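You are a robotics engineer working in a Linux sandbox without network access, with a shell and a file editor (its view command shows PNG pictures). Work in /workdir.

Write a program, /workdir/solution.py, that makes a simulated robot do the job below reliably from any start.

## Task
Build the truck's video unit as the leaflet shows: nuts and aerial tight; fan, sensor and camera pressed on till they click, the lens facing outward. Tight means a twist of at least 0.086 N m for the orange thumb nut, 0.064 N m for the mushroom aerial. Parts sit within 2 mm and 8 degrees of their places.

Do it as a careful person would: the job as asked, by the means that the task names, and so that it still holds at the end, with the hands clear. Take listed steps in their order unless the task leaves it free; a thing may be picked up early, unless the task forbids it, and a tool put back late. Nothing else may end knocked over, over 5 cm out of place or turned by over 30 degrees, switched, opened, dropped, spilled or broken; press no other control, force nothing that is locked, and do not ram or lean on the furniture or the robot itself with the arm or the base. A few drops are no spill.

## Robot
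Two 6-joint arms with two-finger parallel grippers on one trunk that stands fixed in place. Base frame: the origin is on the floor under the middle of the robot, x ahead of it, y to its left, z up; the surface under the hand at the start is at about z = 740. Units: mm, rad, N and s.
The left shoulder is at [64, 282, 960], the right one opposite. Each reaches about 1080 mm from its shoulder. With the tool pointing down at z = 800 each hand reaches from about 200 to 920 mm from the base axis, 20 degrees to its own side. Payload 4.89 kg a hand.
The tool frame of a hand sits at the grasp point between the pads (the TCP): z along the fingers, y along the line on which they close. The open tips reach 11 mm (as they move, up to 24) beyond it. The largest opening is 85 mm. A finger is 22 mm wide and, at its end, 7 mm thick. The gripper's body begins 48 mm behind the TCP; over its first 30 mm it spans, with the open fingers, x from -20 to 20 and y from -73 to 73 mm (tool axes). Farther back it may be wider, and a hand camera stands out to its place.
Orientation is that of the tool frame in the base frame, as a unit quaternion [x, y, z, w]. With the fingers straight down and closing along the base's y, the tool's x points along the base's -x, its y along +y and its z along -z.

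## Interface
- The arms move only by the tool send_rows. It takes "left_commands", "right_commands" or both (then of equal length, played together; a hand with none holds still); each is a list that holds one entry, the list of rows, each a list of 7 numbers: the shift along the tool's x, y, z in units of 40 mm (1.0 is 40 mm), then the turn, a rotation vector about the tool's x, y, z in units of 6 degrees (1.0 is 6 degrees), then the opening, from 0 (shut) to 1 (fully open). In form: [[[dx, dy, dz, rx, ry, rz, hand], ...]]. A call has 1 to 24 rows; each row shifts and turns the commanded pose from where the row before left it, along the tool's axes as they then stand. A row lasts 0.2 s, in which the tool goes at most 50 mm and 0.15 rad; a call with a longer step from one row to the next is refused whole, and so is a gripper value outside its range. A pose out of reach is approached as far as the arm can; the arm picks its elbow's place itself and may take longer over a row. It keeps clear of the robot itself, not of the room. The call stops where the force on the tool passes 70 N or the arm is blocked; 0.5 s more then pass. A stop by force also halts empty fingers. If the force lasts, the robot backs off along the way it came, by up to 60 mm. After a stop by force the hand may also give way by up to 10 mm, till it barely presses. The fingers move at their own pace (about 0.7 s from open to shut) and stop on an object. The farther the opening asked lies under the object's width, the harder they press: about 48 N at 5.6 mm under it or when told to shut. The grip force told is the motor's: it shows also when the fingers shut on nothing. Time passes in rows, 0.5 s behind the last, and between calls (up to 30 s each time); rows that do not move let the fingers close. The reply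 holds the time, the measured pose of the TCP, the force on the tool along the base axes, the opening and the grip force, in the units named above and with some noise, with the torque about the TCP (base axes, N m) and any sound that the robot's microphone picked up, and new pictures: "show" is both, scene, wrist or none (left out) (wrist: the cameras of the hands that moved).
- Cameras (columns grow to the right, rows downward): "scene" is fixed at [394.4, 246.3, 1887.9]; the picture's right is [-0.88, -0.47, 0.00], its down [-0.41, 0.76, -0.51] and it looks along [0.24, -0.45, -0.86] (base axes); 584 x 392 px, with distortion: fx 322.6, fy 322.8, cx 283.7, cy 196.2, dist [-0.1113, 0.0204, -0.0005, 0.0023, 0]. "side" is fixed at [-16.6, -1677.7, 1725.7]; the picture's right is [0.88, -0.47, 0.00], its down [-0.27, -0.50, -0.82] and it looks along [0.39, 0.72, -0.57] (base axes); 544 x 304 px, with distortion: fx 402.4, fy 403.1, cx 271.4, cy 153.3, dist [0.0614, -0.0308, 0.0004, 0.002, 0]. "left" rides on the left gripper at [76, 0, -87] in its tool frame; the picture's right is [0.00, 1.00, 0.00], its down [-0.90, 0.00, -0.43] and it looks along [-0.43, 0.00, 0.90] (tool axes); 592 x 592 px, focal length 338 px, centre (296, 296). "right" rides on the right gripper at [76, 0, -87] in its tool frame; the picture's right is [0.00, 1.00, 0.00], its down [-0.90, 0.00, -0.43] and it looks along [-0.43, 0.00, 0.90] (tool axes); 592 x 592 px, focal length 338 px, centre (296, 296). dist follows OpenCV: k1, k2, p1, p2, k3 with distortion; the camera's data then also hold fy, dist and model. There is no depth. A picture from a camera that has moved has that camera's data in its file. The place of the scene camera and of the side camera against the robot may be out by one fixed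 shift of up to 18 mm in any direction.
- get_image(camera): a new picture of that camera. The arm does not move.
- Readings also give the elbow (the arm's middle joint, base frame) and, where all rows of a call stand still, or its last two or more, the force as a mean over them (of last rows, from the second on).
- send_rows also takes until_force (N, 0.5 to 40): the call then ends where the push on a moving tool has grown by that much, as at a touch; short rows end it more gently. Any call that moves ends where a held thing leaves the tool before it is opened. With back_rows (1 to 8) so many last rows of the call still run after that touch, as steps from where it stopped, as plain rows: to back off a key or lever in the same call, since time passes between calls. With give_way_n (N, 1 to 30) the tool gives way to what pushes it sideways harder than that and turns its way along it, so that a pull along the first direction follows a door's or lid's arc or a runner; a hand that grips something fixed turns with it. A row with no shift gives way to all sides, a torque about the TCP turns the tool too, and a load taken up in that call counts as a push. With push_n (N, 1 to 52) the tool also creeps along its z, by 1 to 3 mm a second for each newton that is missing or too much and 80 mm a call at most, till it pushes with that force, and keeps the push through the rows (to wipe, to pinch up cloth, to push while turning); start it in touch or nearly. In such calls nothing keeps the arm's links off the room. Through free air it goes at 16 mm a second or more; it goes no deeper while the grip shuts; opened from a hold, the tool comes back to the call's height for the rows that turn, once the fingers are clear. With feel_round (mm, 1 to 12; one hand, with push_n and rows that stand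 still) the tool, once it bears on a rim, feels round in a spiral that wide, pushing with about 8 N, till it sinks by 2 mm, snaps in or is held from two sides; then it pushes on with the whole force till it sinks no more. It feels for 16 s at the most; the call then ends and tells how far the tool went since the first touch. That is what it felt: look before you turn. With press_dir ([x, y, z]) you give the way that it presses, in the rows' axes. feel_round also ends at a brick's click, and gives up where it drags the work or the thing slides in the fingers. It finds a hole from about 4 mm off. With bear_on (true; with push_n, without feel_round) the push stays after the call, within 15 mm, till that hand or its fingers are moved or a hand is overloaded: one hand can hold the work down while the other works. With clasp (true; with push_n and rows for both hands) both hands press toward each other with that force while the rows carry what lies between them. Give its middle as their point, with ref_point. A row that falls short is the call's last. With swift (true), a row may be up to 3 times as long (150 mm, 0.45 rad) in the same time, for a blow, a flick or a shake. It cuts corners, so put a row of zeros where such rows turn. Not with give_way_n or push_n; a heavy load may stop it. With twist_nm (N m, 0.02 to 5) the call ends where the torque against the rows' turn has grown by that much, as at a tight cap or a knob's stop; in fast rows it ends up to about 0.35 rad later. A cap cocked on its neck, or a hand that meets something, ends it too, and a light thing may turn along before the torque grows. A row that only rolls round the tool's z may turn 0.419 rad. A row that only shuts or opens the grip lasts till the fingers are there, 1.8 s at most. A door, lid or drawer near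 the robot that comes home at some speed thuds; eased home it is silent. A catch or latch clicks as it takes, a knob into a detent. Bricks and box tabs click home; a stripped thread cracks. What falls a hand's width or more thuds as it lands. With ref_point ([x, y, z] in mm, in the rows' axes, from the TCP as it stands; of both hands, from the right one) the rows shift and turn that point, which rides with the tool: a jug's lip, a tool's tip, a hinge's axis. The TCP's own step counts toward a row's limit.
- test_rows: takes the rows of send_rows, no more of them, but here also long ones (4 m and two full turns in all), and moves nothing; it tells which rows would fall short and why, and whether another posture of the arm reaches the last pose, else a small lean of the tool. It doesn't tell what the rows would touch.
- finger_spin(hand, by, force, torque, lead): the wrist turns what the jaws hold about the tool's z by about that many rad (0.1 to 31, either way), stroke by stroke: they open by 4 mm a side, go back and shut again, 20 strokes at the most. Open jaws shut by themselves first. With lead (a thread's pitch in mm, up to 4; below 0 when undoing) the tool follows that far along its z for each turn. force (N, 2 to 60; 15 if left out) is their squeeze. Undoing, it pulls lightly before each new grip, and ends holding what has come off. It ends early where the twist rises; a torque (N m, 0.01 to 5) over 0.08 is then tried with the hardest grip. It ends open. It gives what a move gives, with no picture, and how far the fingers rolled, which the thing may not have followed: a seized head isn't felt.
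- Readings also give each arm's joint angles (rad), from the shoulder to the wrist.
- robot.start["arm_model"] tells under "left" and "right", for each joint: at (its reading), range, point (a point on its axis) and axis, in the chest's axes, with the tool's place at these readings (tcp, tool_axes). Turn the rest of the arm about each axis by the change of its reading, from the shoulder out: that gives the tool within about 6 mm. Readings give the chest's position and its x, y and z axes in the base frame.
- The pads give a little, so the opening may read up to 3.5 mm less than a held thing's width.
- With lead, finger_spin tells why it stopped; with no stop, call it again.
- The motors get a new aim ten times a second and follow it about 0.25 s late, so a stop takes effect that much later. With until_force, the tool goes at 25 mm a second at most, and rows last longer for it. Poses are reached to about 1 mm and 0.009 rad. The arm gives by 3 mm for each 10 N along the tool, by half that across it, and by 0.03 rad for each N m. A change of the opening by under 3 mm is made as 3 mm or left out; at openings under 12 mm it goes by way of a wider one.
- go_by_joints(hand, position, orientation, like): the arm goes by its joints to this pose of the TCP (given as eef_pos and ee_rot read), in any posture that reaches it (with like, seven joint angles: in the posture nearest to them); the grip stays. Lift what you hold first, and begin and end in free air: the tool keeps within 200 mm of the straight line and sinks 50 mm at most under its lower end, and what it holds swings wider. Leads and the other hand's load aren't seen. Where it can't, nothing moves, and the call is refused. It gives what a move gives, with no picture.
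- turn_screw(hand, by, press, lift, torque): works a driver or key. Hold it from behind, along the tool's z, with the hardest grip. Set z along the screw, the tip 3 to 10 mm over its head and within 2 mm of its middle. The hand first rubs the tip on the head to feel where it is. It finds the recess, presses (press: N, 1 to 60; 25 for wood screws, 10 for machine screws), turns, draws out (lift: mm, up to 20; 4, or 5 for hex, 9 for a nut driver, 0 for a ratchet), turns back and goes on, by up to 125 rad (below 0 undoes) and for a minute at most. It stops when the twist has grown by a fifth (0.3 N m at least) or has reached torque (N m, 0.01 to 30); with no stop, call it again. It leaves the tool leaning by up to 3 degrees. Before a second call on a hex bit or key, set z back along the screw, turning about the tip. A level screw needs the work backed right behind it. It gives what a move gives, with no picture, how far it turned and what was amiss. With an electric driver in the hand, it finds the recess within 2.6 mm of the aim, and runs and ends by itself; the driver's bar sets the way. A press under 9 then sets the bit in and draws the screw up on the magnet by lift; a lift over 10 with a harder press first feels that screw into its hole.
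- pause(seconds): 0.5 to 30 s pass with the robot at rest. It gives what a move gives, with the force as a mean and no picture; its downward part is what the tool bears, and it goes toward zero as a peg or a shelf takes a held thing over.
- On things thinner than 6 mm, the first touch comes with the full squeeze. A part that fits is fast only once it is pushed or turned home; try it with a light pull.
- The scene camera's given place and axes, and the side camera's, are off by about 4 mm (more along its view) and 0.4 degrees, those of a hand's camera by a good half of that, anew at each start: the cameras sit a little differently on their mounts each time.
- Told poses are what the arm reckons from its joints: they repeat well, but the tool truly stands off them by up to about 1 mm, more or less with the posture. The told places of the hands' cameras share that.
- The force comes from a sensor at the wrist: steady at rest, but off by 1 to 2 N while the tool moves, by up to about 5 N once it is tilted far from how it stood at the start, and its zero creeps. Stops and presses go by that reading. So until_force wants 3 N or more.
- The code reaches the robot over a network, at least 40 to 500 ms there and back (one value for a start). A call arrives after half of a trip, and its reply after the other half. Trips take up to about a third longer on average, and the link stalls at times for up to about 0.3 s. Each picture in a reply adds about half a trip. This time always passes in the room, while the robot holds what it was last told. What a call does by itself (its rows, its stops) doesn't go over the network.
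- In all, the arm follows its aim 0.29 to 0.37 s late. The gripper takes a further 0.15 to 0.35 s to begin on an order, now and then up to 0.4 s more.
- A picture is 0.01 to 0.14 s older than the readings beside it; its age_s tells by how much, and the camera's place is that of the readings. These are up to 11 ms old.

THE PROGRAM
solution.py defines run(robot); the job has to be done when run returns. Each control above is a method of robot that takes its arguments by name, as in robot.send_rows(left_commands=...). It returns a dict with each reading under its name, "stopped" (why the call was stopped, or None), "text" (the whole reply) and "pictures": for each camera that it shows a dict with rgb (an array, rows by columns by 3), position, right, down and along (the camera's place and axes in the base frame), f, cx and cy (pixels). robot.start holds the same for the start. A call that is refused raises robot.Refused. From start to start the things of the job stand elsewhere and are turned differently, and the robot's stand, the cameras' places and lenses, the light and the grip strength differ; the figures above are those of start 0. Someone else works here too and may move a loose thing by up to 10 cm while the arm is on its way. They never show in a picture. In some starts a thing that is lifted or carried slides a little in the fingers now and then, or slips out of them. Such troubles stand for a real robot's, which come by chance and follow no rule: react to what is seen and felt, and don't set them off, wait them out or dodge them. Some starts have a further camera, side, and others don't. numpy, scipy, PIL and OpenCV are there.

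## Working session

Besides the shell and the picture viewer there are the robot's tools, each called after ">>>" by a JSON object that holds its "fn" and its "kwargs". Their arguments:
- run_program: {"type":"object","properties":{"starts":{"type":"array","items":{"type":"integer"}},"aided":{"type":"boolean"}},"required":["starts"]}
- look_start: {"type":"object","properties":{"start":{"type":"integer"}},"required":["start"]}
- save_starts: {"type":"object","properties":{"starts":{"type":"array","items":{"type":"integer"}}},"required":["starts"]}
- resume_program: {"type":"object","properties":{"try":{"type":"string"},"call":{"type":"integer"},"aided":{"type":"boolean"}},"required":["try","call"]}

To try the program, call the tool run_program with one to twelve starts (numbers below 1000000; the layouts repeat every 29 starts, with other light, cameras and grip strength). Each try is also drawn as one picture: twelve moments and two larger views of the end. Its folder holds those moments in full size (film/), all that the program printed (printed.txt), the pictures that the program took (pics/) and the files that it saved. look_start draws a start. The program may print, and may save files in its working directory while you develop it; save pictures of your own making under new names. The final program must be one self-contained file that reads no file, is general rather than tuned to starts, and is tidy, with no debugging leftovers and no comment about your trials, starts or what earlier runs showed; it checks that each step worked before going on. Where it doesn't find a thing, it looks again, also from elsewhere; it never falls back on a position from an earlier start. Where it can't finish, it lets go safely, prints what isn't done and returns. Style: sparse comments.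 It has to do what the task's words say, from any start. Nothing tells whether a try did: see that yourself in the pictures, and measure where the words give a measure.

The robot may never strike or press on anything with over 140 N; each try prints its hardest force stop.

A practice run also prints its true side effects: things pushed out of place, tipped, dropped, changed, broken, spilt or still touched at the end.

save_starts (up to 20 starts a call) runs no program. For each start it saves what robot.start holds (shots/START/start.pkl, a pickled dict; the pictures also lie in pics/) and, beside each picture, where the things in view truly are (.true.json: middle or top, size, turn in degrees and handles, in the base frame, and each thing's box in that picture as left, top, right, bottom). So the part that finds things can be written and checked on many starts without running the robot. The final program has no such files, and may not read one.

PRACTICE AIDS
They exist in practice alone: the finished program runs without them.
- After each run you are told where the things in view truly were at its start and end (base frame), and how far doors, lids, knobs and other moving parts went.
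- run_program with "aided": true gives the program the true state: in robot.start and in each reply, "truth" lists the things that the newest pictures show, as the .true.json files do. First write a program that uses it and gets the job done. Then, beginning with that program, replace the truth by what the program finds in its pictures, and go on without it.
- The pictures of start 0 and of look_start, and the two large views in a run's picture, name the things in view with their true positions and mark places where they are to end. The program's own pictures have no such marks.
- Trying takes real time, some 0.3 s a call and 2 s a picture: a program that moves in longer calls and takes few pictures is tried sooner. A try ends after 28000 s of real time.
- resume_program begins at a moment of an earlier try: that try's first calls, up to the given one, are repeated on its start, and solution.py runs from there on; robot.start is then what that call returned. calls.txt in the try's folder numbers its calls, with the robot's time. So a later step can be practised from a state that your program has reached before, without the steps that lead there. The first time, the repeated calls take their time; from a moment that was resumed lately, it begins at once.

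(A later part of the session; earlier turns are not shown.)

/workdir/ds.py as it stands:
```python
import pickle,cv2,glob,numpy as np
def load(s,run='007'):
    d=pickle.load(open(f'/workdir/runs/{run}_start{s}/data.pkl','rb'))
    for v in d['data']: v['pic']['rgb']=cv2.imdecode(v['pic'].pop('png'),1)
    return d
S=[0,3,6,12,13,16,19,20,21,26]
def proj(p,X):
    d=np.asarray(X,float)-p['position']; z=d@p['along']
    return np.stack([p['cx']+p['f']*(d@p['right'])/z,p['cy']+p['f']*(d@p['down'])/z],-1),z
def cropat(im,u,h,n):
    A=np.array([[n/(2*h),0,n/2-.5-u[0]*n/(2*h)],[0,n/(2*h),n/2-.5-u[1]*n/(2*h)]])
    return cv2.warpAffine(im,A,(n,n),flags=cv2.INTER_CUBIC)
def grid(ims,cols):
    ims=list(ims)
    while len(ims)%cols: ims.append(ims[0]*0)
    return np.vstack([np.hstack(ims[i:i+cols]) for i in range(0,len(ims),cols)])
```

View /workdir/v/a.png

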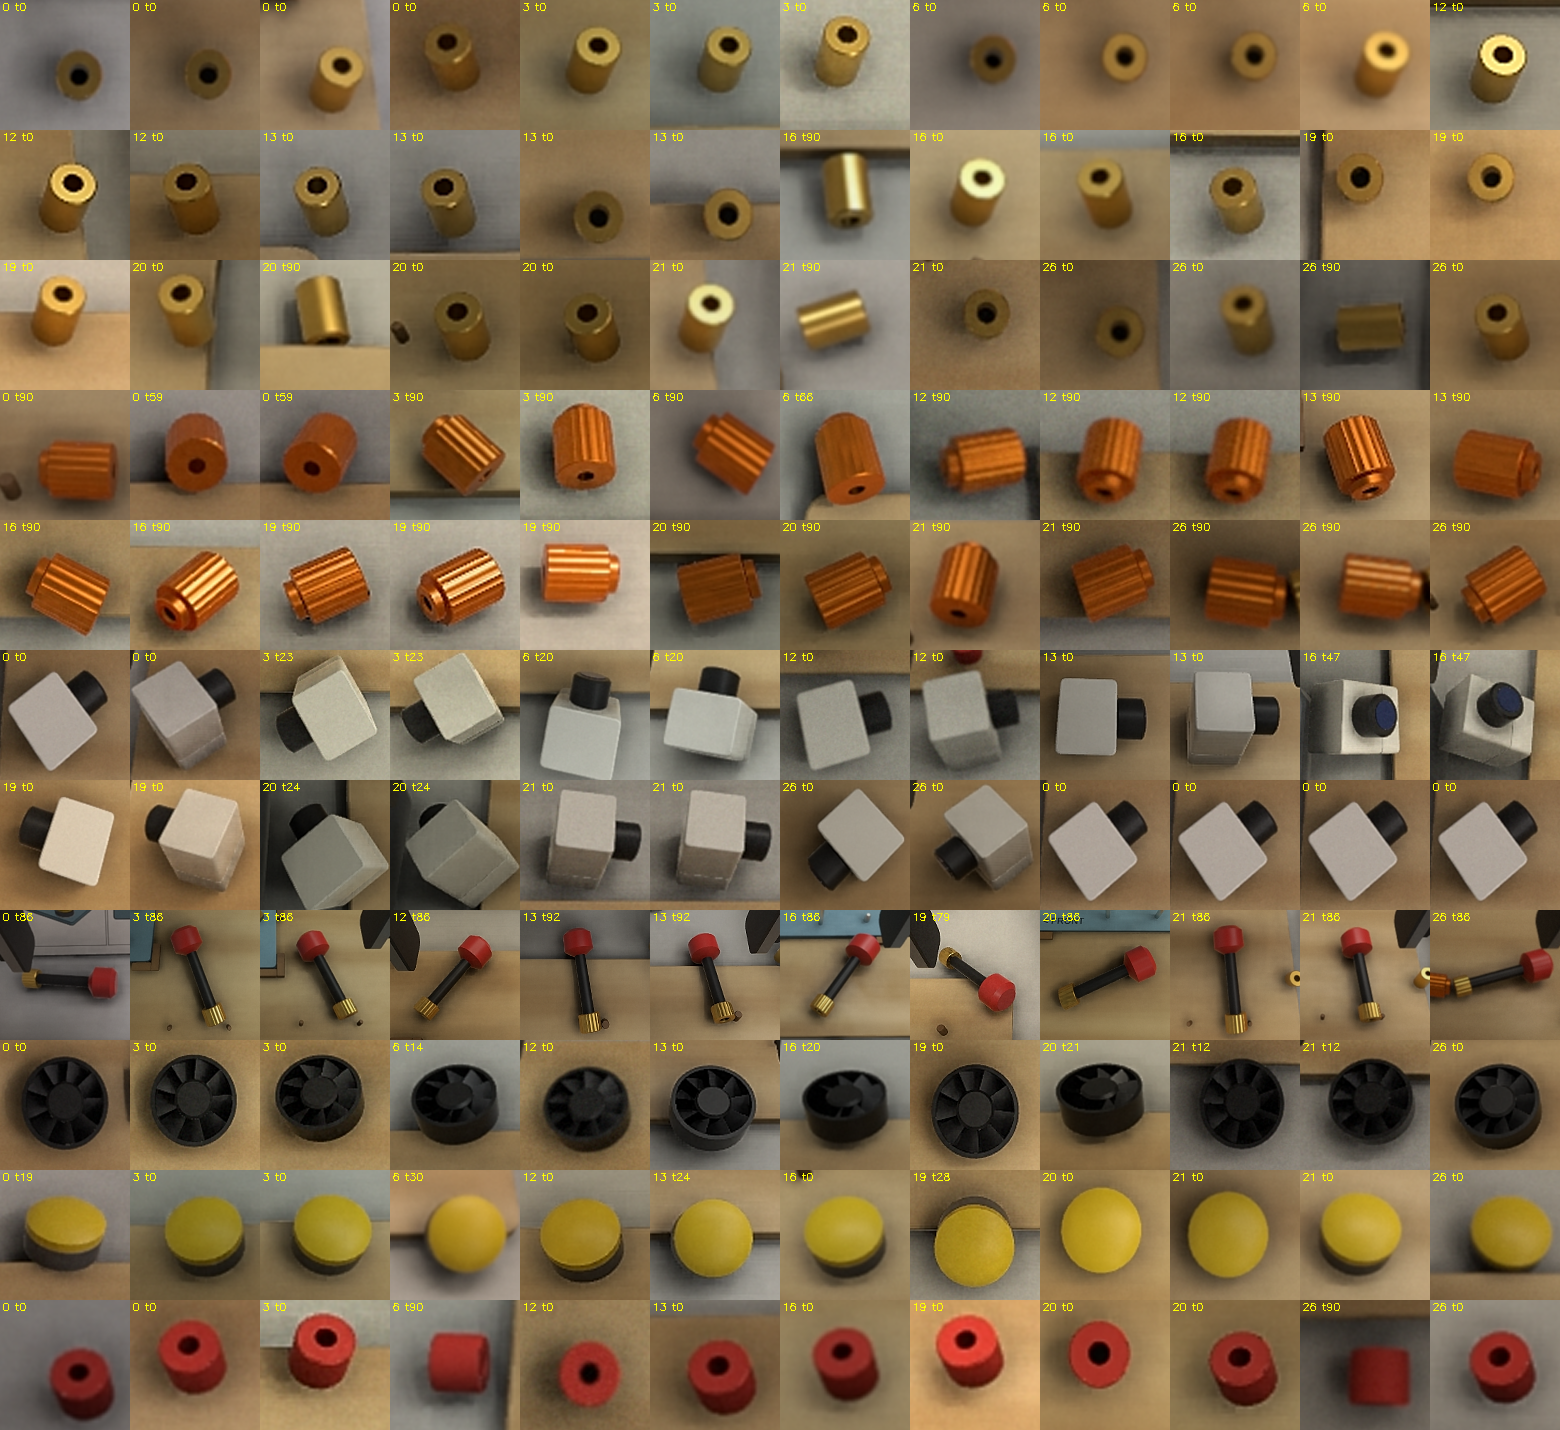

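```bash
cd /workdir; cat > vis0.py <<'E'
import numpy as np, cv2
from scipy.spatial import ConvexHull
from scipy.spatial.transform import Rotation as Rot
def rot(v): return cv2.Rodrigues(np.asarray(v,float))[0]
def rz(a): return rot([0,0,a])
def circle(r,z,c=(0,0),n=32):
    a=np.arange(n)*2*np.pi/n
    return np.c_[c[0]+r*np.cos(a),c[1]+r*np.sin(a),np.full(n,z)]
def rrect(lx,ly,r,z,c=(0,0)):
    out=[]
    for k,(sx,sy) in enumerate([(1,1),(-1,1),(-1,-1),(1,-1)]):
        a=(k+np.linspace(0,1,4))*np.pi/2
        out.append(np.c_[c[0]+sx*(lx/2-r)+r*np.cos(a),c[1]+sy*(ly/2-r)+r*np.sin(a),np.full(4,z)])
    return np.vstack(out)
class View:
    def __init__(s,p,fix=np.zeros(6)):
        s.rgb=p['rgb']; s.f=p['f']; s.c=np.array([p['cx'],p['cy']])-0.5*HALF
        U,_,V=np.linalg.svd(np.c_[p['right'],p['down'],p['along']]); s.R0=U@V; s.C0=np.array(p['position'],float); s.set(fix)
    def set(s,fix): s.C=s.C0+s.R0@fix[:3]; s.R=s.R0@rot(fix[3:])
    def proj(s,X):
        d=(X-s.C)@s.R
        return s.c+s.f*d[...,:2]/d[...,2:]
    def ray(s,u):
        u=np.asarray(u,float); d=np.concatenate([(u-s.c)/s.f,np.ones(u.shape[:-1]+(1,))],-1)@s.R.T
        return d
    def onz(s,u,z):
        d=s.ray(u); return s.C+d*((z-s.C[2])/d[...,2:])
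    def jac(s,X,n):
        d=(X-s.C)@s.R
        return (np.c_[n,-(n*d[:,:2]).sum(1)/d[:,2]]*(s.f/d[:,2:]))@s.R.T
HALF=1
def along(im,u,n,t):
    m=(u[:,None]+n[:,None]*t[None,:,None]).astype(np.float32)
    return cv2.remap(im,m[...,0],m[...,1],cv2.INTER_CUBIC,borderMode=cv2.BORDER_REPLICATE)
E
cat > t.py <<'E'
from ds import *
from vis0 import *
np.set_printoptions(precision=2,suppress=True,linewidth=200)
def plate_pts(L=156,W=64):
    X=[];T=[]
    for s in(1,-1):
        a=np.linspace(-L/2+22,L/2-22,50); X.append(np.c_[a,np.full(50,s*W/2),np.zeros(50)]); T.append(np.tile([0,s,0],(50,1)))
        a=np.linspace(-W/2+18,W/2-18,16); X.append(np.c_[np.full(16,s*L/2),a,np.zeros(16)]); T.append(np.tile([s,0,0],(16,1)))
    return np.vstack(X),np.vstack(T).astype(float)
X0,N0=plate_pts()
def measure(v,t,yaw,rng,grow=0):
    R=rz(yaw); N=N0@R.T; X=X0@R.T+t+grow*N
    u=v.proj(X); e=v.proj(X+np.cross(N,[0,0,1]))-u; n=np.c_[e[:,1],-e[:,0]]; n/=np.linalg.norm(n,axis=1)[:,None]
    n*=np.sign((n*(v.proj(X+N)-u)).sum(1))[:,None]
    ts=np.arange(-rng-3,rng+3.01,.5); P=along(v.im,u,n,ts)
    g=np.linalg.norm(P[:,2:]-P[:,:-2],axis=2); g=np.pad(g,((0,0),(1,1)))
    b=np.clip((np.log((P[...,2]+4)/(P[...,0]+4))-0.05)/.1,0,1)*(P[...,1]>45)
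    sc=g*np.roll(b,5,1)*(np.roll(P[...,1],-5,1)>30)*(abs(ts)<=rng)
    k=sc.argmax(1); i=np.arange(len(k)); k=np.clip(k,1,len(ts)-2)
    a,bb,c=g[i,k-1],g[i,k],g[i,k+1]; off=ts[k]+.5*np.clip(.5*(a-c)/np.minimum(a-2*bb+c,-1e-3),-1,1)
    facing=((v.C-X)*N).sum(1)/(v.C[2]-t[2])
    ok=(sc[i,k]>6)&(u>3).all(1)&(u<588).all(1)
    return X[ok],n[ok],off[ok],N[ok],facing[ok]
res={}
for s in S:
  d=load(s); M=np.array(d['known']['roof mount']['centre'])
  for side in('right','left'):
    vs=[View(v['pic']) for v in d['data'] if v['side']==side and v['tag'] in('calib',)]
    for v in vs: v.im=cv2.GaussianBlur(v.rgb.astype(np.float32),(0,0),.7)
    t=np.array([M[0],M[1],750.]); yaw=-np.pi/2; fix=np.zeros(6); grow=0; dv=np.zeros((len(vs),3))
    for it,rng in enumerate([12,8,5,3,2,2,2,2]):
        A=[];b=[];W=[];F=[]
        for j,v in enumerate(vs):
            v.set(fix); X,n,off,N,fc=measure(v,t+dv[j],yaw,rng,grow); g=v.jac(X,n)
            J=np.zeros((len(X),11+3*len(vs))); J[:,:3]=g; J[:,3]=np.cross(X-t,g)[:,2]; J[:,4:7]=-g@v.R0; J[:,7:10]=-np.cross(X-v.C,g)@v.R; J[:,10]=(g*N).sum(1); J[:,11+3*j:14+3*j]=g
            A.append(J);b.append(off);F.append(fc)
        A=np.vstack(A);b=np.concatenate(b);F=np.concatenate(F); x=np.zeros(A.shape[1])
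        pw=np.r_[np.zeros(4),[1/2.5]*3,[1/.004]*3,1/.3,[1/.25]*dv.size]; cur=np.r_[np.zeros(4),fix,grow,dv.ravel()]
        for k in range(5):
            w=np.where(F>0.03,.25,1)/(1+((b-A@x)/(rng/5))**2)/.6**2
            x=np.linalg.solve(A.T@(A*w[:,None])+np.diag(pw**2),A.T@(w*b)-pw**2*cur)
        t+=x[:3];yaw+=x[3];fix+=x[4:10];grow+=x[10];dv+=x[11:].reshape(-1,3)
    r=b-A@x
    print(s,side[0],t-M*[1,1,0],round(np.degrees(yaw),2),fix[:3],np.degrees(fix[3:]),round(grow,2),'mad',np.median(abs(r[F<0])).round(2),[np.median(r[(F>a)&(F<c)]).round(2) for a,c in((0,.1),(.1,.25),(.25,2))],'dv',dv.std(0))
    res[s,side]=(t,yaw,fix,dv)
pickle.dump(res,open('cal.pkl','wb'))
E
python3 t.py 2>&1 | sed 's/np.float64//g'
```

```text
numpy/_core/fromnumeric.py:3860: RuntimeWarning: Mean of empty slice.
  return _methods._mean(a, axis=axis, dtype=dtype,
numpy/_core/_methods.py:144: RuntimeWarning: invalid value encountered in scalar divide
  ret = ret.dtype.type(ret / rcount)
0 r [  0.04  -0.88 750.8 ] -90.01 [ 1.36  3.09 -2.44] [-0.08  0.21  0.06] -0.26 mad 0.07 [(-0.07), (nan), (0.02)] dv [0.09 0.05 0.09]
0 l [  0.46   1.58 751.33] -89.93 [ 1.31 -0.71  1.21] [ 0.04 -0.04 -0.04] -0.26 mad 0.08 [(-0.09), (nan), (0.04)] dv [0.06 0.06 0.1 ]
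3 r [ -0.26  -0.89 749.92] -89.83 [ 1.16 -1.71 -2.44] [0.01 0.12 0.05] -0.26 mad 0.09 [(-0.21), (0.01), (0.05)] dv [0.11 0.08 0.1 ]
3 l [  0.59   0.88 751.53] -89.92 [-0.21 -0.98  0.77] [ 0.19 -0.01  0.01] -0.27 mad 0.1 [(-0.12), (nan), (0.05)] dv [0.06 0.04 0.11]
6 r [ -0.52  -0.64 750.62] -89.87 [ 3.44 -0.7  -4.24] [-0.04  0.08  0.01] -0.1 mad 0.09 [(-0.12), (-0.02), (nan)] dv [0.16 0.05 0.07]
6 l [  1.03  -0.05 751.75] -90.07 [0.19 0.92 0.42] [0.11 0.19 0.  ] -0.21 mad 0.1 [(nan), (0.09), (nan)] dv [0.06 0.08 0.08]
12 r [ -0.23   0.35 750.34] -89.85 [-0.27  0.34  2.4 ] [-0.04  0.01 -0.03] -0.17 mad 0.08 [(nan), (nan), (0.0)] dv [0.08 0.09 0.15]
12 l [  1.02  -0.42 749.51] -90.1 [0.67 2.3  1.09] [ 0.05  0.14 -0.03] -0.09 mad 0.12 [(nan), (nan), (0.02)] dv [0.1  0.28 0.12]
13 r [  1.24   0.07 750.49] -89.93 [-1.04  2.35 -0.87] [-0.03 -0.    0.02] -0.31 mad 0.11 [(0.0), (nan), (0.03)] dv [0.05 0.15 0.26]
13 l [ -1.33  -0.41 750.97] -89.81 [1.41 1.67 4.42] [0.09 0.22 0.19] -0.32 mad 0.12 [(nan), (nan), (0.41)] dv [0.07 0.07 0.21]
16 r [ -0.19   0.09 749.93] -89.89 [ 0.07 -0.56  0.08] [0.09 0.06 0.12] -0.12 mad 0.11 [(nan), (nan), (0.01)] dv [0.05 0.14 0.12]
16 l [  0.26   0.83 751.16] -90.14 [ 1.65  1.54 -2.28] [-0.1  -0.17 -0.12] -0.13 mad 0.09 [(nan), (nan), (-0.0)] dv [0.12 0.17 0.14]
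19 r [ -1.2    0.32 750.82] -90.01 [ 0.61 -0.15  1.32] [-0.07 -0.05  0.09] -0.29 mad 0.1 [(-0.05), (nan), (0.02)] dv [0.05 0.02 0.16]
19 l [  1.07  -0.93 751.25] -89.78 [-1.86 -0.96 -1.31] [ 0.3  -0.12  0.05] -0.28 mad 0.09 [(-0.07), (-0.16), (0.04)] dv [0.11 0.1  0.06]
20 r [  0.69  -0.59 751.99] -90.14 [-2.03 -0.85  1.08] [0.26 0.05 0.05] -0.2 mad 0.09 [(-0.08), (-0.16), (0.04)] dv [0.11 0.13 0.1 ]
20 l [  0.73   0.73 750.89] -90.03 [2.59 1.63 2.29] [ 0.04  0.09 -0.04] -0.24 mad 0.09 [(-0.31), (-0.01), (0.05)] dv [0.05 0.06 0.09]
21 r [  0.34   1.15 751.38] -89.96 [-1.32 -0.67 -0.09] [-0.03 -0.08  0.01] 0.04 mad 0.09 [(nan), (nan), (0.03)] dv [0.1  0.14 0.14]
21 l [  0.66  -1.54 750.3 ] -90.19 [ 1.63 -1.   -1.25] [ 0.17 -0.12 -0.18] -0.06 mad 0.1 [(nan), (nan), (-0.01)] dv [0.08 0.13 0.16]
26 r [ -0.2   -0.67 750.77] -89.97 [ 2.74 -0.68  3.53] [-0.1  -0.06 -0.17] -0.18 mad 0.14 [(-0.04), (nan), (0.25)] dv [0.07 0.09 0.12]
26 l [  1.42   0.2  749.89] -90.05 [1.3  1.5  0.22] [0.14 0.09 0.12] -0.35 mad 0.11 [(-0.05), (nan), (0.31)] dv [0.16 0.12 0.15]
```

```bash
cd /workdir; cat > t.py <<'E'
from ds import *
from vis0 import *
cal=pickle.load(open('cal.pkl','rb'))
VS=[]
for s in [0,3,12,13,19,20,26]:
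  d=load(s)
  for side in('right','left'):
    t,yaw,fix,dv=cal[s,side]
    for j,v in enumerate([v for v in d['data'] if v['side']==side and v['tag']=='calib']): VS.append((View(v['pic'],fix),t+dv[j],rz(yaw),j))
def stack(P,sel=None):
    out=[]
    for v,t,R,j in VS:
        if sel is not None and j not in sel: continue
        u=v.proj(P@R.T+t).astype(np.float32); im=cv2.remap(v.rgb,u[...,0],u[...,1],cv2.INTER_CUBIC).astype(np.float32)
        ref=np.median(cv2.remap(v.rgb,*np.moveaxis(v.proj((np.random.rand(20,20,3)*[80,30,0]-[40,15,0])@R.T+t).astype(np.float32),-1,0),1).reshape(-1,3),0)
        out.append(np.clip(im/ref*[90,120,140],0,255).astype(np.uint8))
    return np.median(np.array(out),0).astype(np.uint8)[...,::-1].copy()
k=8
x,y=np.meshgrid(np.arange(-95*k,95*k)/k,np.arange(45*k,-45*k,-1)/k)
top=stack(np.dstack([x,y,0*x]))
for a in range(-90,91,10):
    cv2.line(top,((a+95)*k,0),((a+95)*k,top.shape[0]),(0,255,255) if a==0 else (0,0,0),1); cv2.putText(top,str(a),((a+95)*k+2,12),0,.4,(255,255,255))
for a in range(-40,41,10):
    cv2.line(top,(0,(45-a)*k),(top.shape[1],(45-a)*k),(0,255,255) if a==0 else (0,0,0),1); cv2.putText(top,str(a),(2,(45-a)*k-2),0,.4,(255,255,255))
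cv2.imwrite('v/a.png',top)
E
python3 t.py
```

```text
(no output)
```

View /workdir/v/a.png

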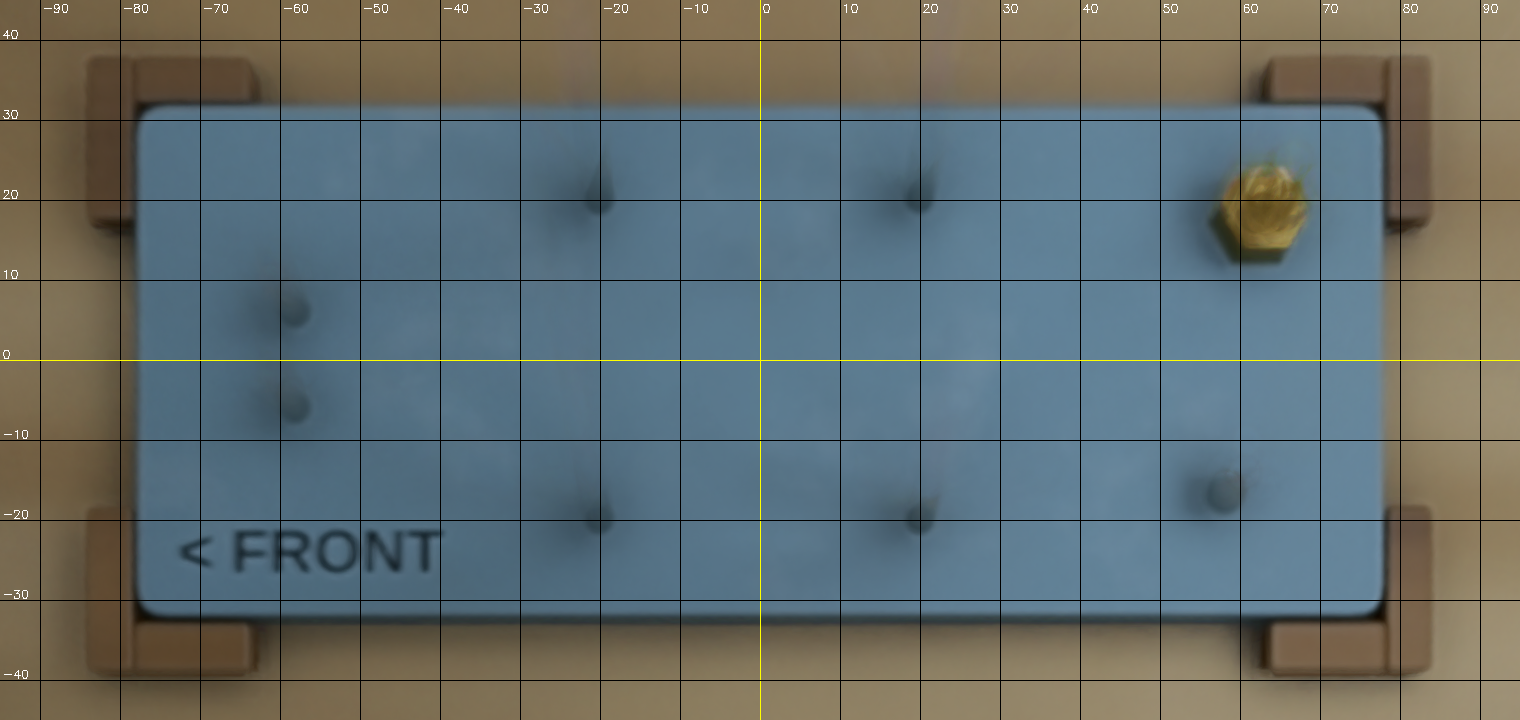

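```bash
cd /workdir; python3 - <<'E'
src=open('t.py').read().split('k=8')[0]
src+='''
k=12
ims=[]
for (cx,cy) in [(-20,-20),(20,-20),(-20,20),(20,20),(-58,-6),(58,-17),(62,17)]:
    x,z=np.meshgrid(np.arange(-9*k,9*k)/k,np.arange(46*k,-4*k,-1)/k)
    im=stack(np.dstack([x+cx,0*x+cy,z]),[1])
    for a in range(0,46,5):
        cv2.line(im,(0,(46-a)*k),(40,(46-a)*k),(0,255,255),1); cv2.putText(im,str(a),(2,(46-a)*k-2),0,.4,(255,255,255))
    for a in range(-8,9,2): cv2.line(im,((a+9)*k,0),((a+9)*k,12),(0,255,255),1)
    ims.append(im)
cv2.imwrite('v/a.png',np.hstack(ims))
'''
exec(src)
E
```

```text
(no output)
```

View /workdir/v/a.png

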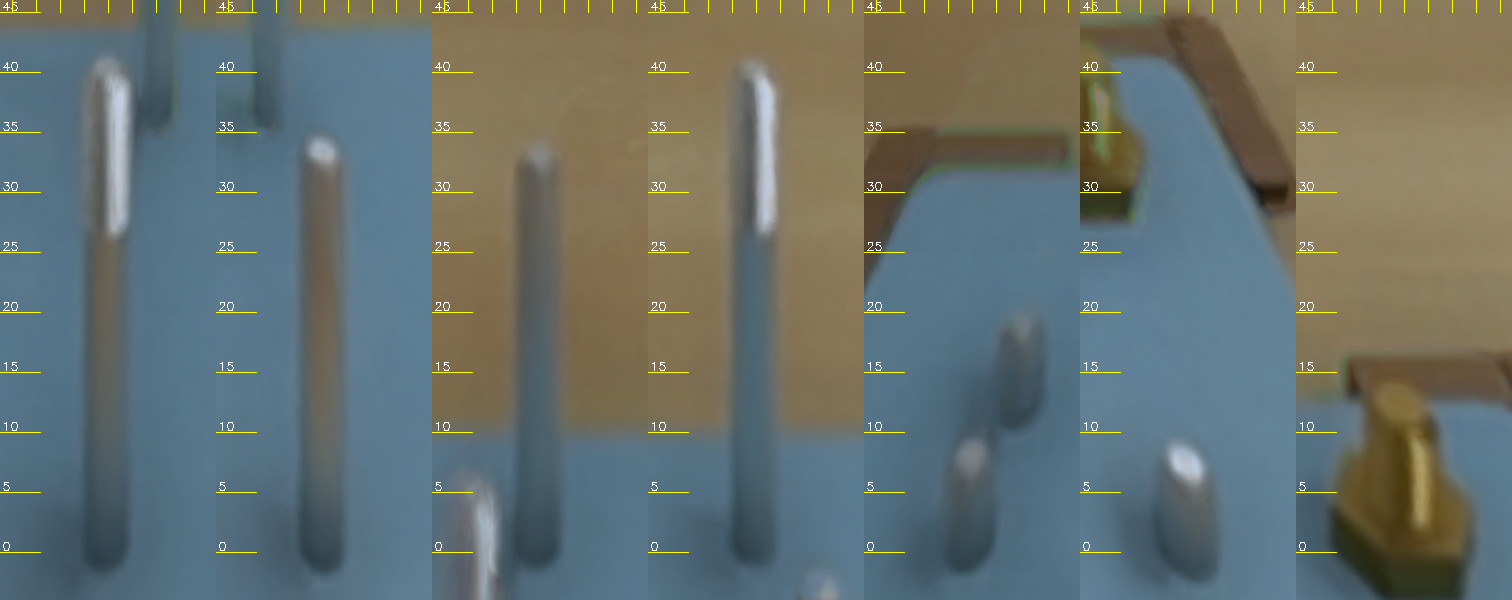

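```bash
cd /workdir; cat >> ds.py <<'E'
def partviews(d,name,xy):
    return [v for v in d['data'] if v['tag']=='part:%s:%d,%d'%(name,xy[0],xy[1])]
def find(d,key):
    return [t for t in d['start_truth'] if key in t['name']]
E
cat > t.py <<'E'
from ds import *
from vis0 import *
cal=pickle.load(open('cal.pkl','rb'))
def tile(s,key,i,vi,mode,h,z=None,n=400):
    d=load(s); t=find(d,key)[i]; v=partviews(d,t['name'],t['centre'])[vi]; c=np.array(t['centre'])
    pt,_,fix,_=cal[s,v['side']]; M=np.array(d['known']['roof mount']['centre']); c=c+pt-[M[0],M[1],751]
    V=View(v['pic'],fix); x,y=np.meshgrid(np.linspace(-h,h,n),np.linspace(h,-h,n))
    if mode=='top':
        if z is not None: c[2]=t['foot_top_z'][0]+z+pt[2]-751
        R=rz(np.radians(t['yaw'])); P=np.dstack([x,y,0*x])@R.T+c
    else:
        a=(c-V.C)*[1,1,0]; a/=np.linalg.norm(a); e=np.cross(a,[0,0,1]); c[2]=t['foot_top_z'][0]+pt[2]-751+h/2
        P=c+x[...,None]*e+y[...,None]*[0,0,1]
    u=V.proj(P).astype(np.float32); im=cv2.remap(V.rgb,u[...,0],u[...,1],cv2.INTER_CUBIC)[...,::-1].copy()
    im=(255*(im/255.)**.75).astype(np.uint8)
    for a in range(-int(h)//2*2,int(h)+1,2):
        p=int((a+h)/2/h*(n-1)); L=16 if a%10==0 else 7
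        cv2.line(im,(p,0),(p,L),(0,255,255)); cv2.line(im,(0,p),(L,p),(0,255,255)); cv2.line(im,(p,n),(p,n-L),(0,255,255)); cv2.line(im,(n,p),(n-L,p),(0,255,255))
    cv2.putText(im,f'{key} {mode} h{h} z{z}',(20,35),0,.5,(255,255,255))
    return im
T=[tile(20,'nut',0,0,'top',20),tile(20,'aerial',0,0,'top',40),tile(13,'aerial',0,0,'top',40),tile(13,'camera',0,0,'top',20,28),
tile(13,'camera',0,1,'side',20),tile(13,'green',0,0,'top',30,2),tile(13,'green',0,0,'top',20,13),tile(13,'purple',0,0,'top',20,14),
tile(19,'fan',0,0,'top',20,11),tile(3,'fan',0,1,'side',20),tile(12,'sensor',0,1,'side',20),tile(20,'purple',0,1,'side',40)]
cv2.imwrite('v/a.png',grid(T,4))
E
python3 t.py
```

```text
(no output)
```

View /workdir/v/a.png

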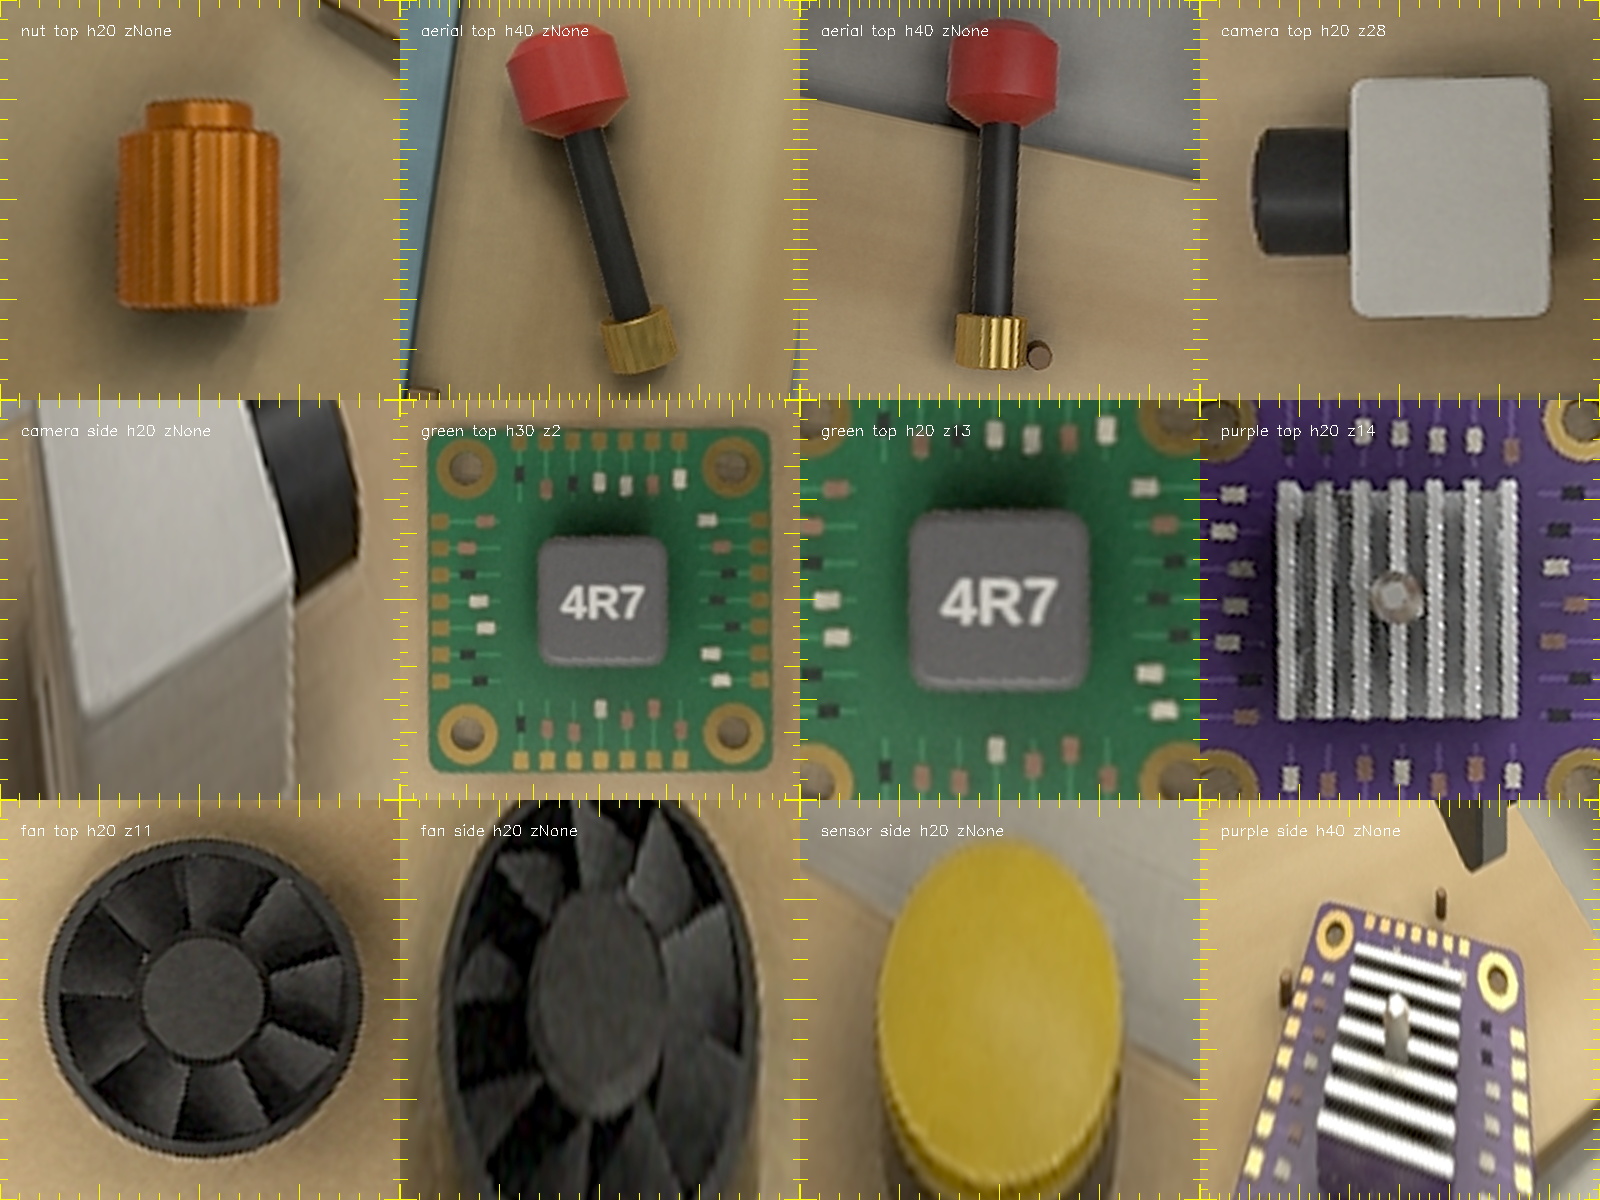

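```bash
cd /workdir
cat > t.py <<'E'
from ds import *
from vis0 import *
np.set_printoptions(precision=2,suppress=True,linewidth=200)
cal=pickle.load(open('cal.pkl','rb'))
rng=np.random.default_rng(0)
def feat(c): c=np.log(c.astype(np.float32)+3); return np.stack([c[...,0]-c[...,1],c[...,1]-c[...,2],c[...,1]],-1)
PX={}
def add(k,f): PX.setdefault(k,[]).append(f)
for s in S:
  d=load(s); M=np.array(d['known']['roof mount']['centre'])
  for side in('right','left'):
    pt,yaw,fix,_=cal[s,side]; off=pt-[M[0],M[1],751]; R=rz(yaw)
    vs=[v for v in d['data'] if v['side']==side]
    def samp(v,P,lim=330):
        V=View(v['pic'],fix); u=V.proj(P).round().astype(int); u=u[(u>=0).all(1)&(u[:,0]<592)&(u[:,1]<lim)]
        return feat(cv2.GaussianBlur(V.rgb,(0,0),.6)[u[:,1],u[:,0]])
    wood=lambda v:samp(v,(rng.uniform(-1,1,(600,3))*[245,108,0]-[0,0,5])@R.T+pt)
    ref=np.median(np.vstack([wood(v) for v in vs if v['tag']=='calib']),0)
    per=np.array([np.median(w,0)-ref for v in vs if len(w:=wood(v))>40])
    tab=np.vstack([samp(v,(rng.uniform(-1,1,(600,3))*[250,25,0]+[0,-145,-11])@R.T+pt) for v in vs])
    print(s,side[0],'wood',ref,'per-pic sd',per.std(0),'table-wood',np.median(tab,0)-ref)
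    add('table',tab[::5]-ref)
    for v in vs:
        add('wood',wood(v)[:40]-ref); add('plate',samp(v,(rng.uniform(-1,1,(60,3))*[70,28,0])@R.T+pt)-ref)
        for t in v['truth']:
            k=t['name'].split()[-1]
            if k=='board': k=t['name'].split()[0]
            if 'size' not in t or k not in('standoff','nut','grommet','fan','sensor','camera','green','purple'): continue
            if not v['tag'].startswith('part'): continue
            c=np.array(t['centre'])+off; r=min(t['size'])*.4
            if k in('green','purple'):
                P=(rng.uniform(-1,1,(60,3))*[24,24,0])@rz(np.radians(t['yaw'])).T; P=P[np.linalg.norm(P,axis=1)>19]+[c[0],c[1],t['foot_top_z'][0]+2+off[2]]
            else:
                P=rng.normal(size=(25,3)); P=c+P/np.linalg.norm(P,axis=1)[:,None]*r
                if k=='sensor': P[:,2]=c[2]+5
            add(k,samp(v,P)-ref)
            if k in('standoff','nut','grommet') and t['tilt']==0:
                V=View(v['pic'],fix); a=(V.C-c)*[1,1,0]
                if np.linalg.norm(a)>30:
                    a/=np.linalg.norm(a); P=np.array([c+rz(q)@a*(t['size'][0]/2+1.5) for q in np.linspace(-1,1,6)]); P[:,2]=t['foot_top_z'][0]+off[2]; add('halo',samp(v,P)-ref)
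col=dict(table=(200,200,200),wood=(90,140,190),plate=(255,180,80),standoff=(0,255,255),nut=(0,120,255),grommet=(0,0,255),fan=(120,120,120),sensor=(0,200,120),camera=(255,255,255),green=(0,255,0),purple=(255,0,200),halo=(255,255,0))
im=np.zeros((800,1600,3),np.uint8)
for k,c in col.items():
    F=np.vstack(PX[k]); F=F[rng.permutation(len(F))[:2500]]
    print(k,np.percentile(F,[10,50,90],axis=0).T.ravel())
    for a,b,l in F:
        cv2.circle(im,(int(330+a*300),int(520-b*300)),0,c,-1); cv2.circle(im,(int(1130+b*300),int(250-l*250)),0,c,-1)
for q in np.arange(-1.5,2,.5):
    cv2.line(im,(int(330+q*300),0),(int(330+q*300),800),(50,50,50)); cv2.line(im,(0,int(520-q*300)),(800,int(520-q*300)),(50,50,50)); cv2.line(im,(int(1130+q*300),0),(int(1130+q*300),800),(50,50,50)) if q>-1.2 else 0; cv2.line(im,(800,int(250-q*250)),(1600,int(250-q*250)),(50,50,50))
cv2.imwrite('v/a.png',im)
E
python3 t.py
```

```text
0 r wood [0.19 0.3  4.72] per-pic sd [0.01 0.01 0.11] table-wood [-0.16 -0.28  0.25]
0 l wood [0.2  0.32 4.91] per-pic sd [0.01 0.02 0.08] table-wood [-0.14 -0.26  0.11]
3 r wood [0.14 0.36 4.72] per-pic sd [0.01 0.02 0.08] table-wood [-0.15 -0.28  0.19]
3 l wood [0.17 0.38 5.02] per-pic sd [0.01 0.01 0.07] table-wood [-0.14 -0.26  0.13]
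6 r wood [0.23 0.37 4.76] per-pic sd [0.01 0.02 0.09] table-wood [-0.15 -0.27  0.26]
6 l wood [0.13 0.3  5.04] per-pic sd [0.01 0.01 0.07] table-wood [-0.14 -0.25  0.13]
12 r wood [0.21 0.43 4.74] per-pic sd [0.01 0.02 0.1 ] table-wood [-0.15 -0.29  0.11]
12 l wood [0.16 0.35 4.92] per-pic sd [0.01 0.02 0.07] table-wood [-0.14 -0.26  0.08]
13 r wood [0.18 0.34 4.67] per-pic sd [0.01 0.02 0.06] table-wood [-0.16 -0.28  0.23]
13 l wood [0.17 0.33 4.88] per-pic sd [0.01 0.01 0.08] table-wood [-0.14 -0.26  0.14]
16 r wood [0.15 0.34 4.86] per-pic sd [0.01 0.02 0.09] table-wood [-0.15 -0.28  0.16]
16 l wood [0.17 0.35 5.09] per-pic sd [0.01 0.01 0.07] table-wood [-0.14 -0.26  0.12]
19 r wood [0.19 0.39 4.96] per-pic sd [0.01 0.02 0.09] table-wood [-0.15 -0.27  0.14]
19 l wood [0.22 0.37 5.14] per-pic sd [0.01 0.02 0.08] table-wood [-0.14 -0.25  0.03]
20 r wood [0.2  0.42 4.8 ] per-pic sd [0.01 0.02 0.08] table-wood [-0.16 -0.28  0.27]
20 l wood [0.15 0.36 4.81] per-pic sd [0.01 0.02 0.08] table-wood [-0.14 -0.26  0.13]
21 r wood [0.18 0.35 4.84] per-pic sd [0.01 0.02 0.08] table-wood [-0.15 -0.28  0.18]
21 l wood [0.19 0.34 4.84] per-pic sd [0.01 0.02 0.07] table-wood [-0.14 -0.26  0.11]
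26 r wood [0.22 0.39 4.55] per-pic sd [0.01 0.02 0.08] table-wood [-0.16 -0.28  0.24]
26 l wood [0.18 0.35 4.84] per-pic sd [0.01 0.01 0.07] table-wood [-0.14 -0.26  0.09]
table [-0.16 -0.15 -0.13 -0.29 -0.27 -0.25 -0.12  0.14  0.34]
wood [-0.36  0.    0.05 -0.37  0.    0.08 -0.35 -0.03  0.23]
plate [-0.42 -0.39 -0.35 -0.42 -0.4  -0.37 -0.24 -0.02  0.14]
standoff [-0.04  0.09  0.28  0.2   0.48  0.99 -1.08 -0.43  0.34]
nut [ 0.41  0.54  0.66  0.64  1.18  1.73 -0.96 -0.72 -0.13]
grommet [ 0.89  1.03  1.42 -0.22 -0.15 -0.01 -2.52 -1.19 -0.86]
fan [-0.18 -0.15 -0.11 -0.33 -0.29 -0.23 -2.09 -1.37 -0.76]
sensor [-0.03 -0.02  0.01  0.5   0.84  1.12 -0.04  0.25  0.41]
camera [-0.15 -0.13 -0.07 -0.27 -0.24 -0.16 -1.55 -0.01  0.26]
green [-0.99 -0.55  0.02 -0.04  0.17  0.33 -0.78 -0.54 -0.17]
purple [-0.13  0.03  0.19 -1.02 -0.54  0.05 -1.31 -0.48  0.32]
halo [-0.14  0.02  0.06 -0.27 -0.    0.07 -0.65 -0.35 -0.08]
```

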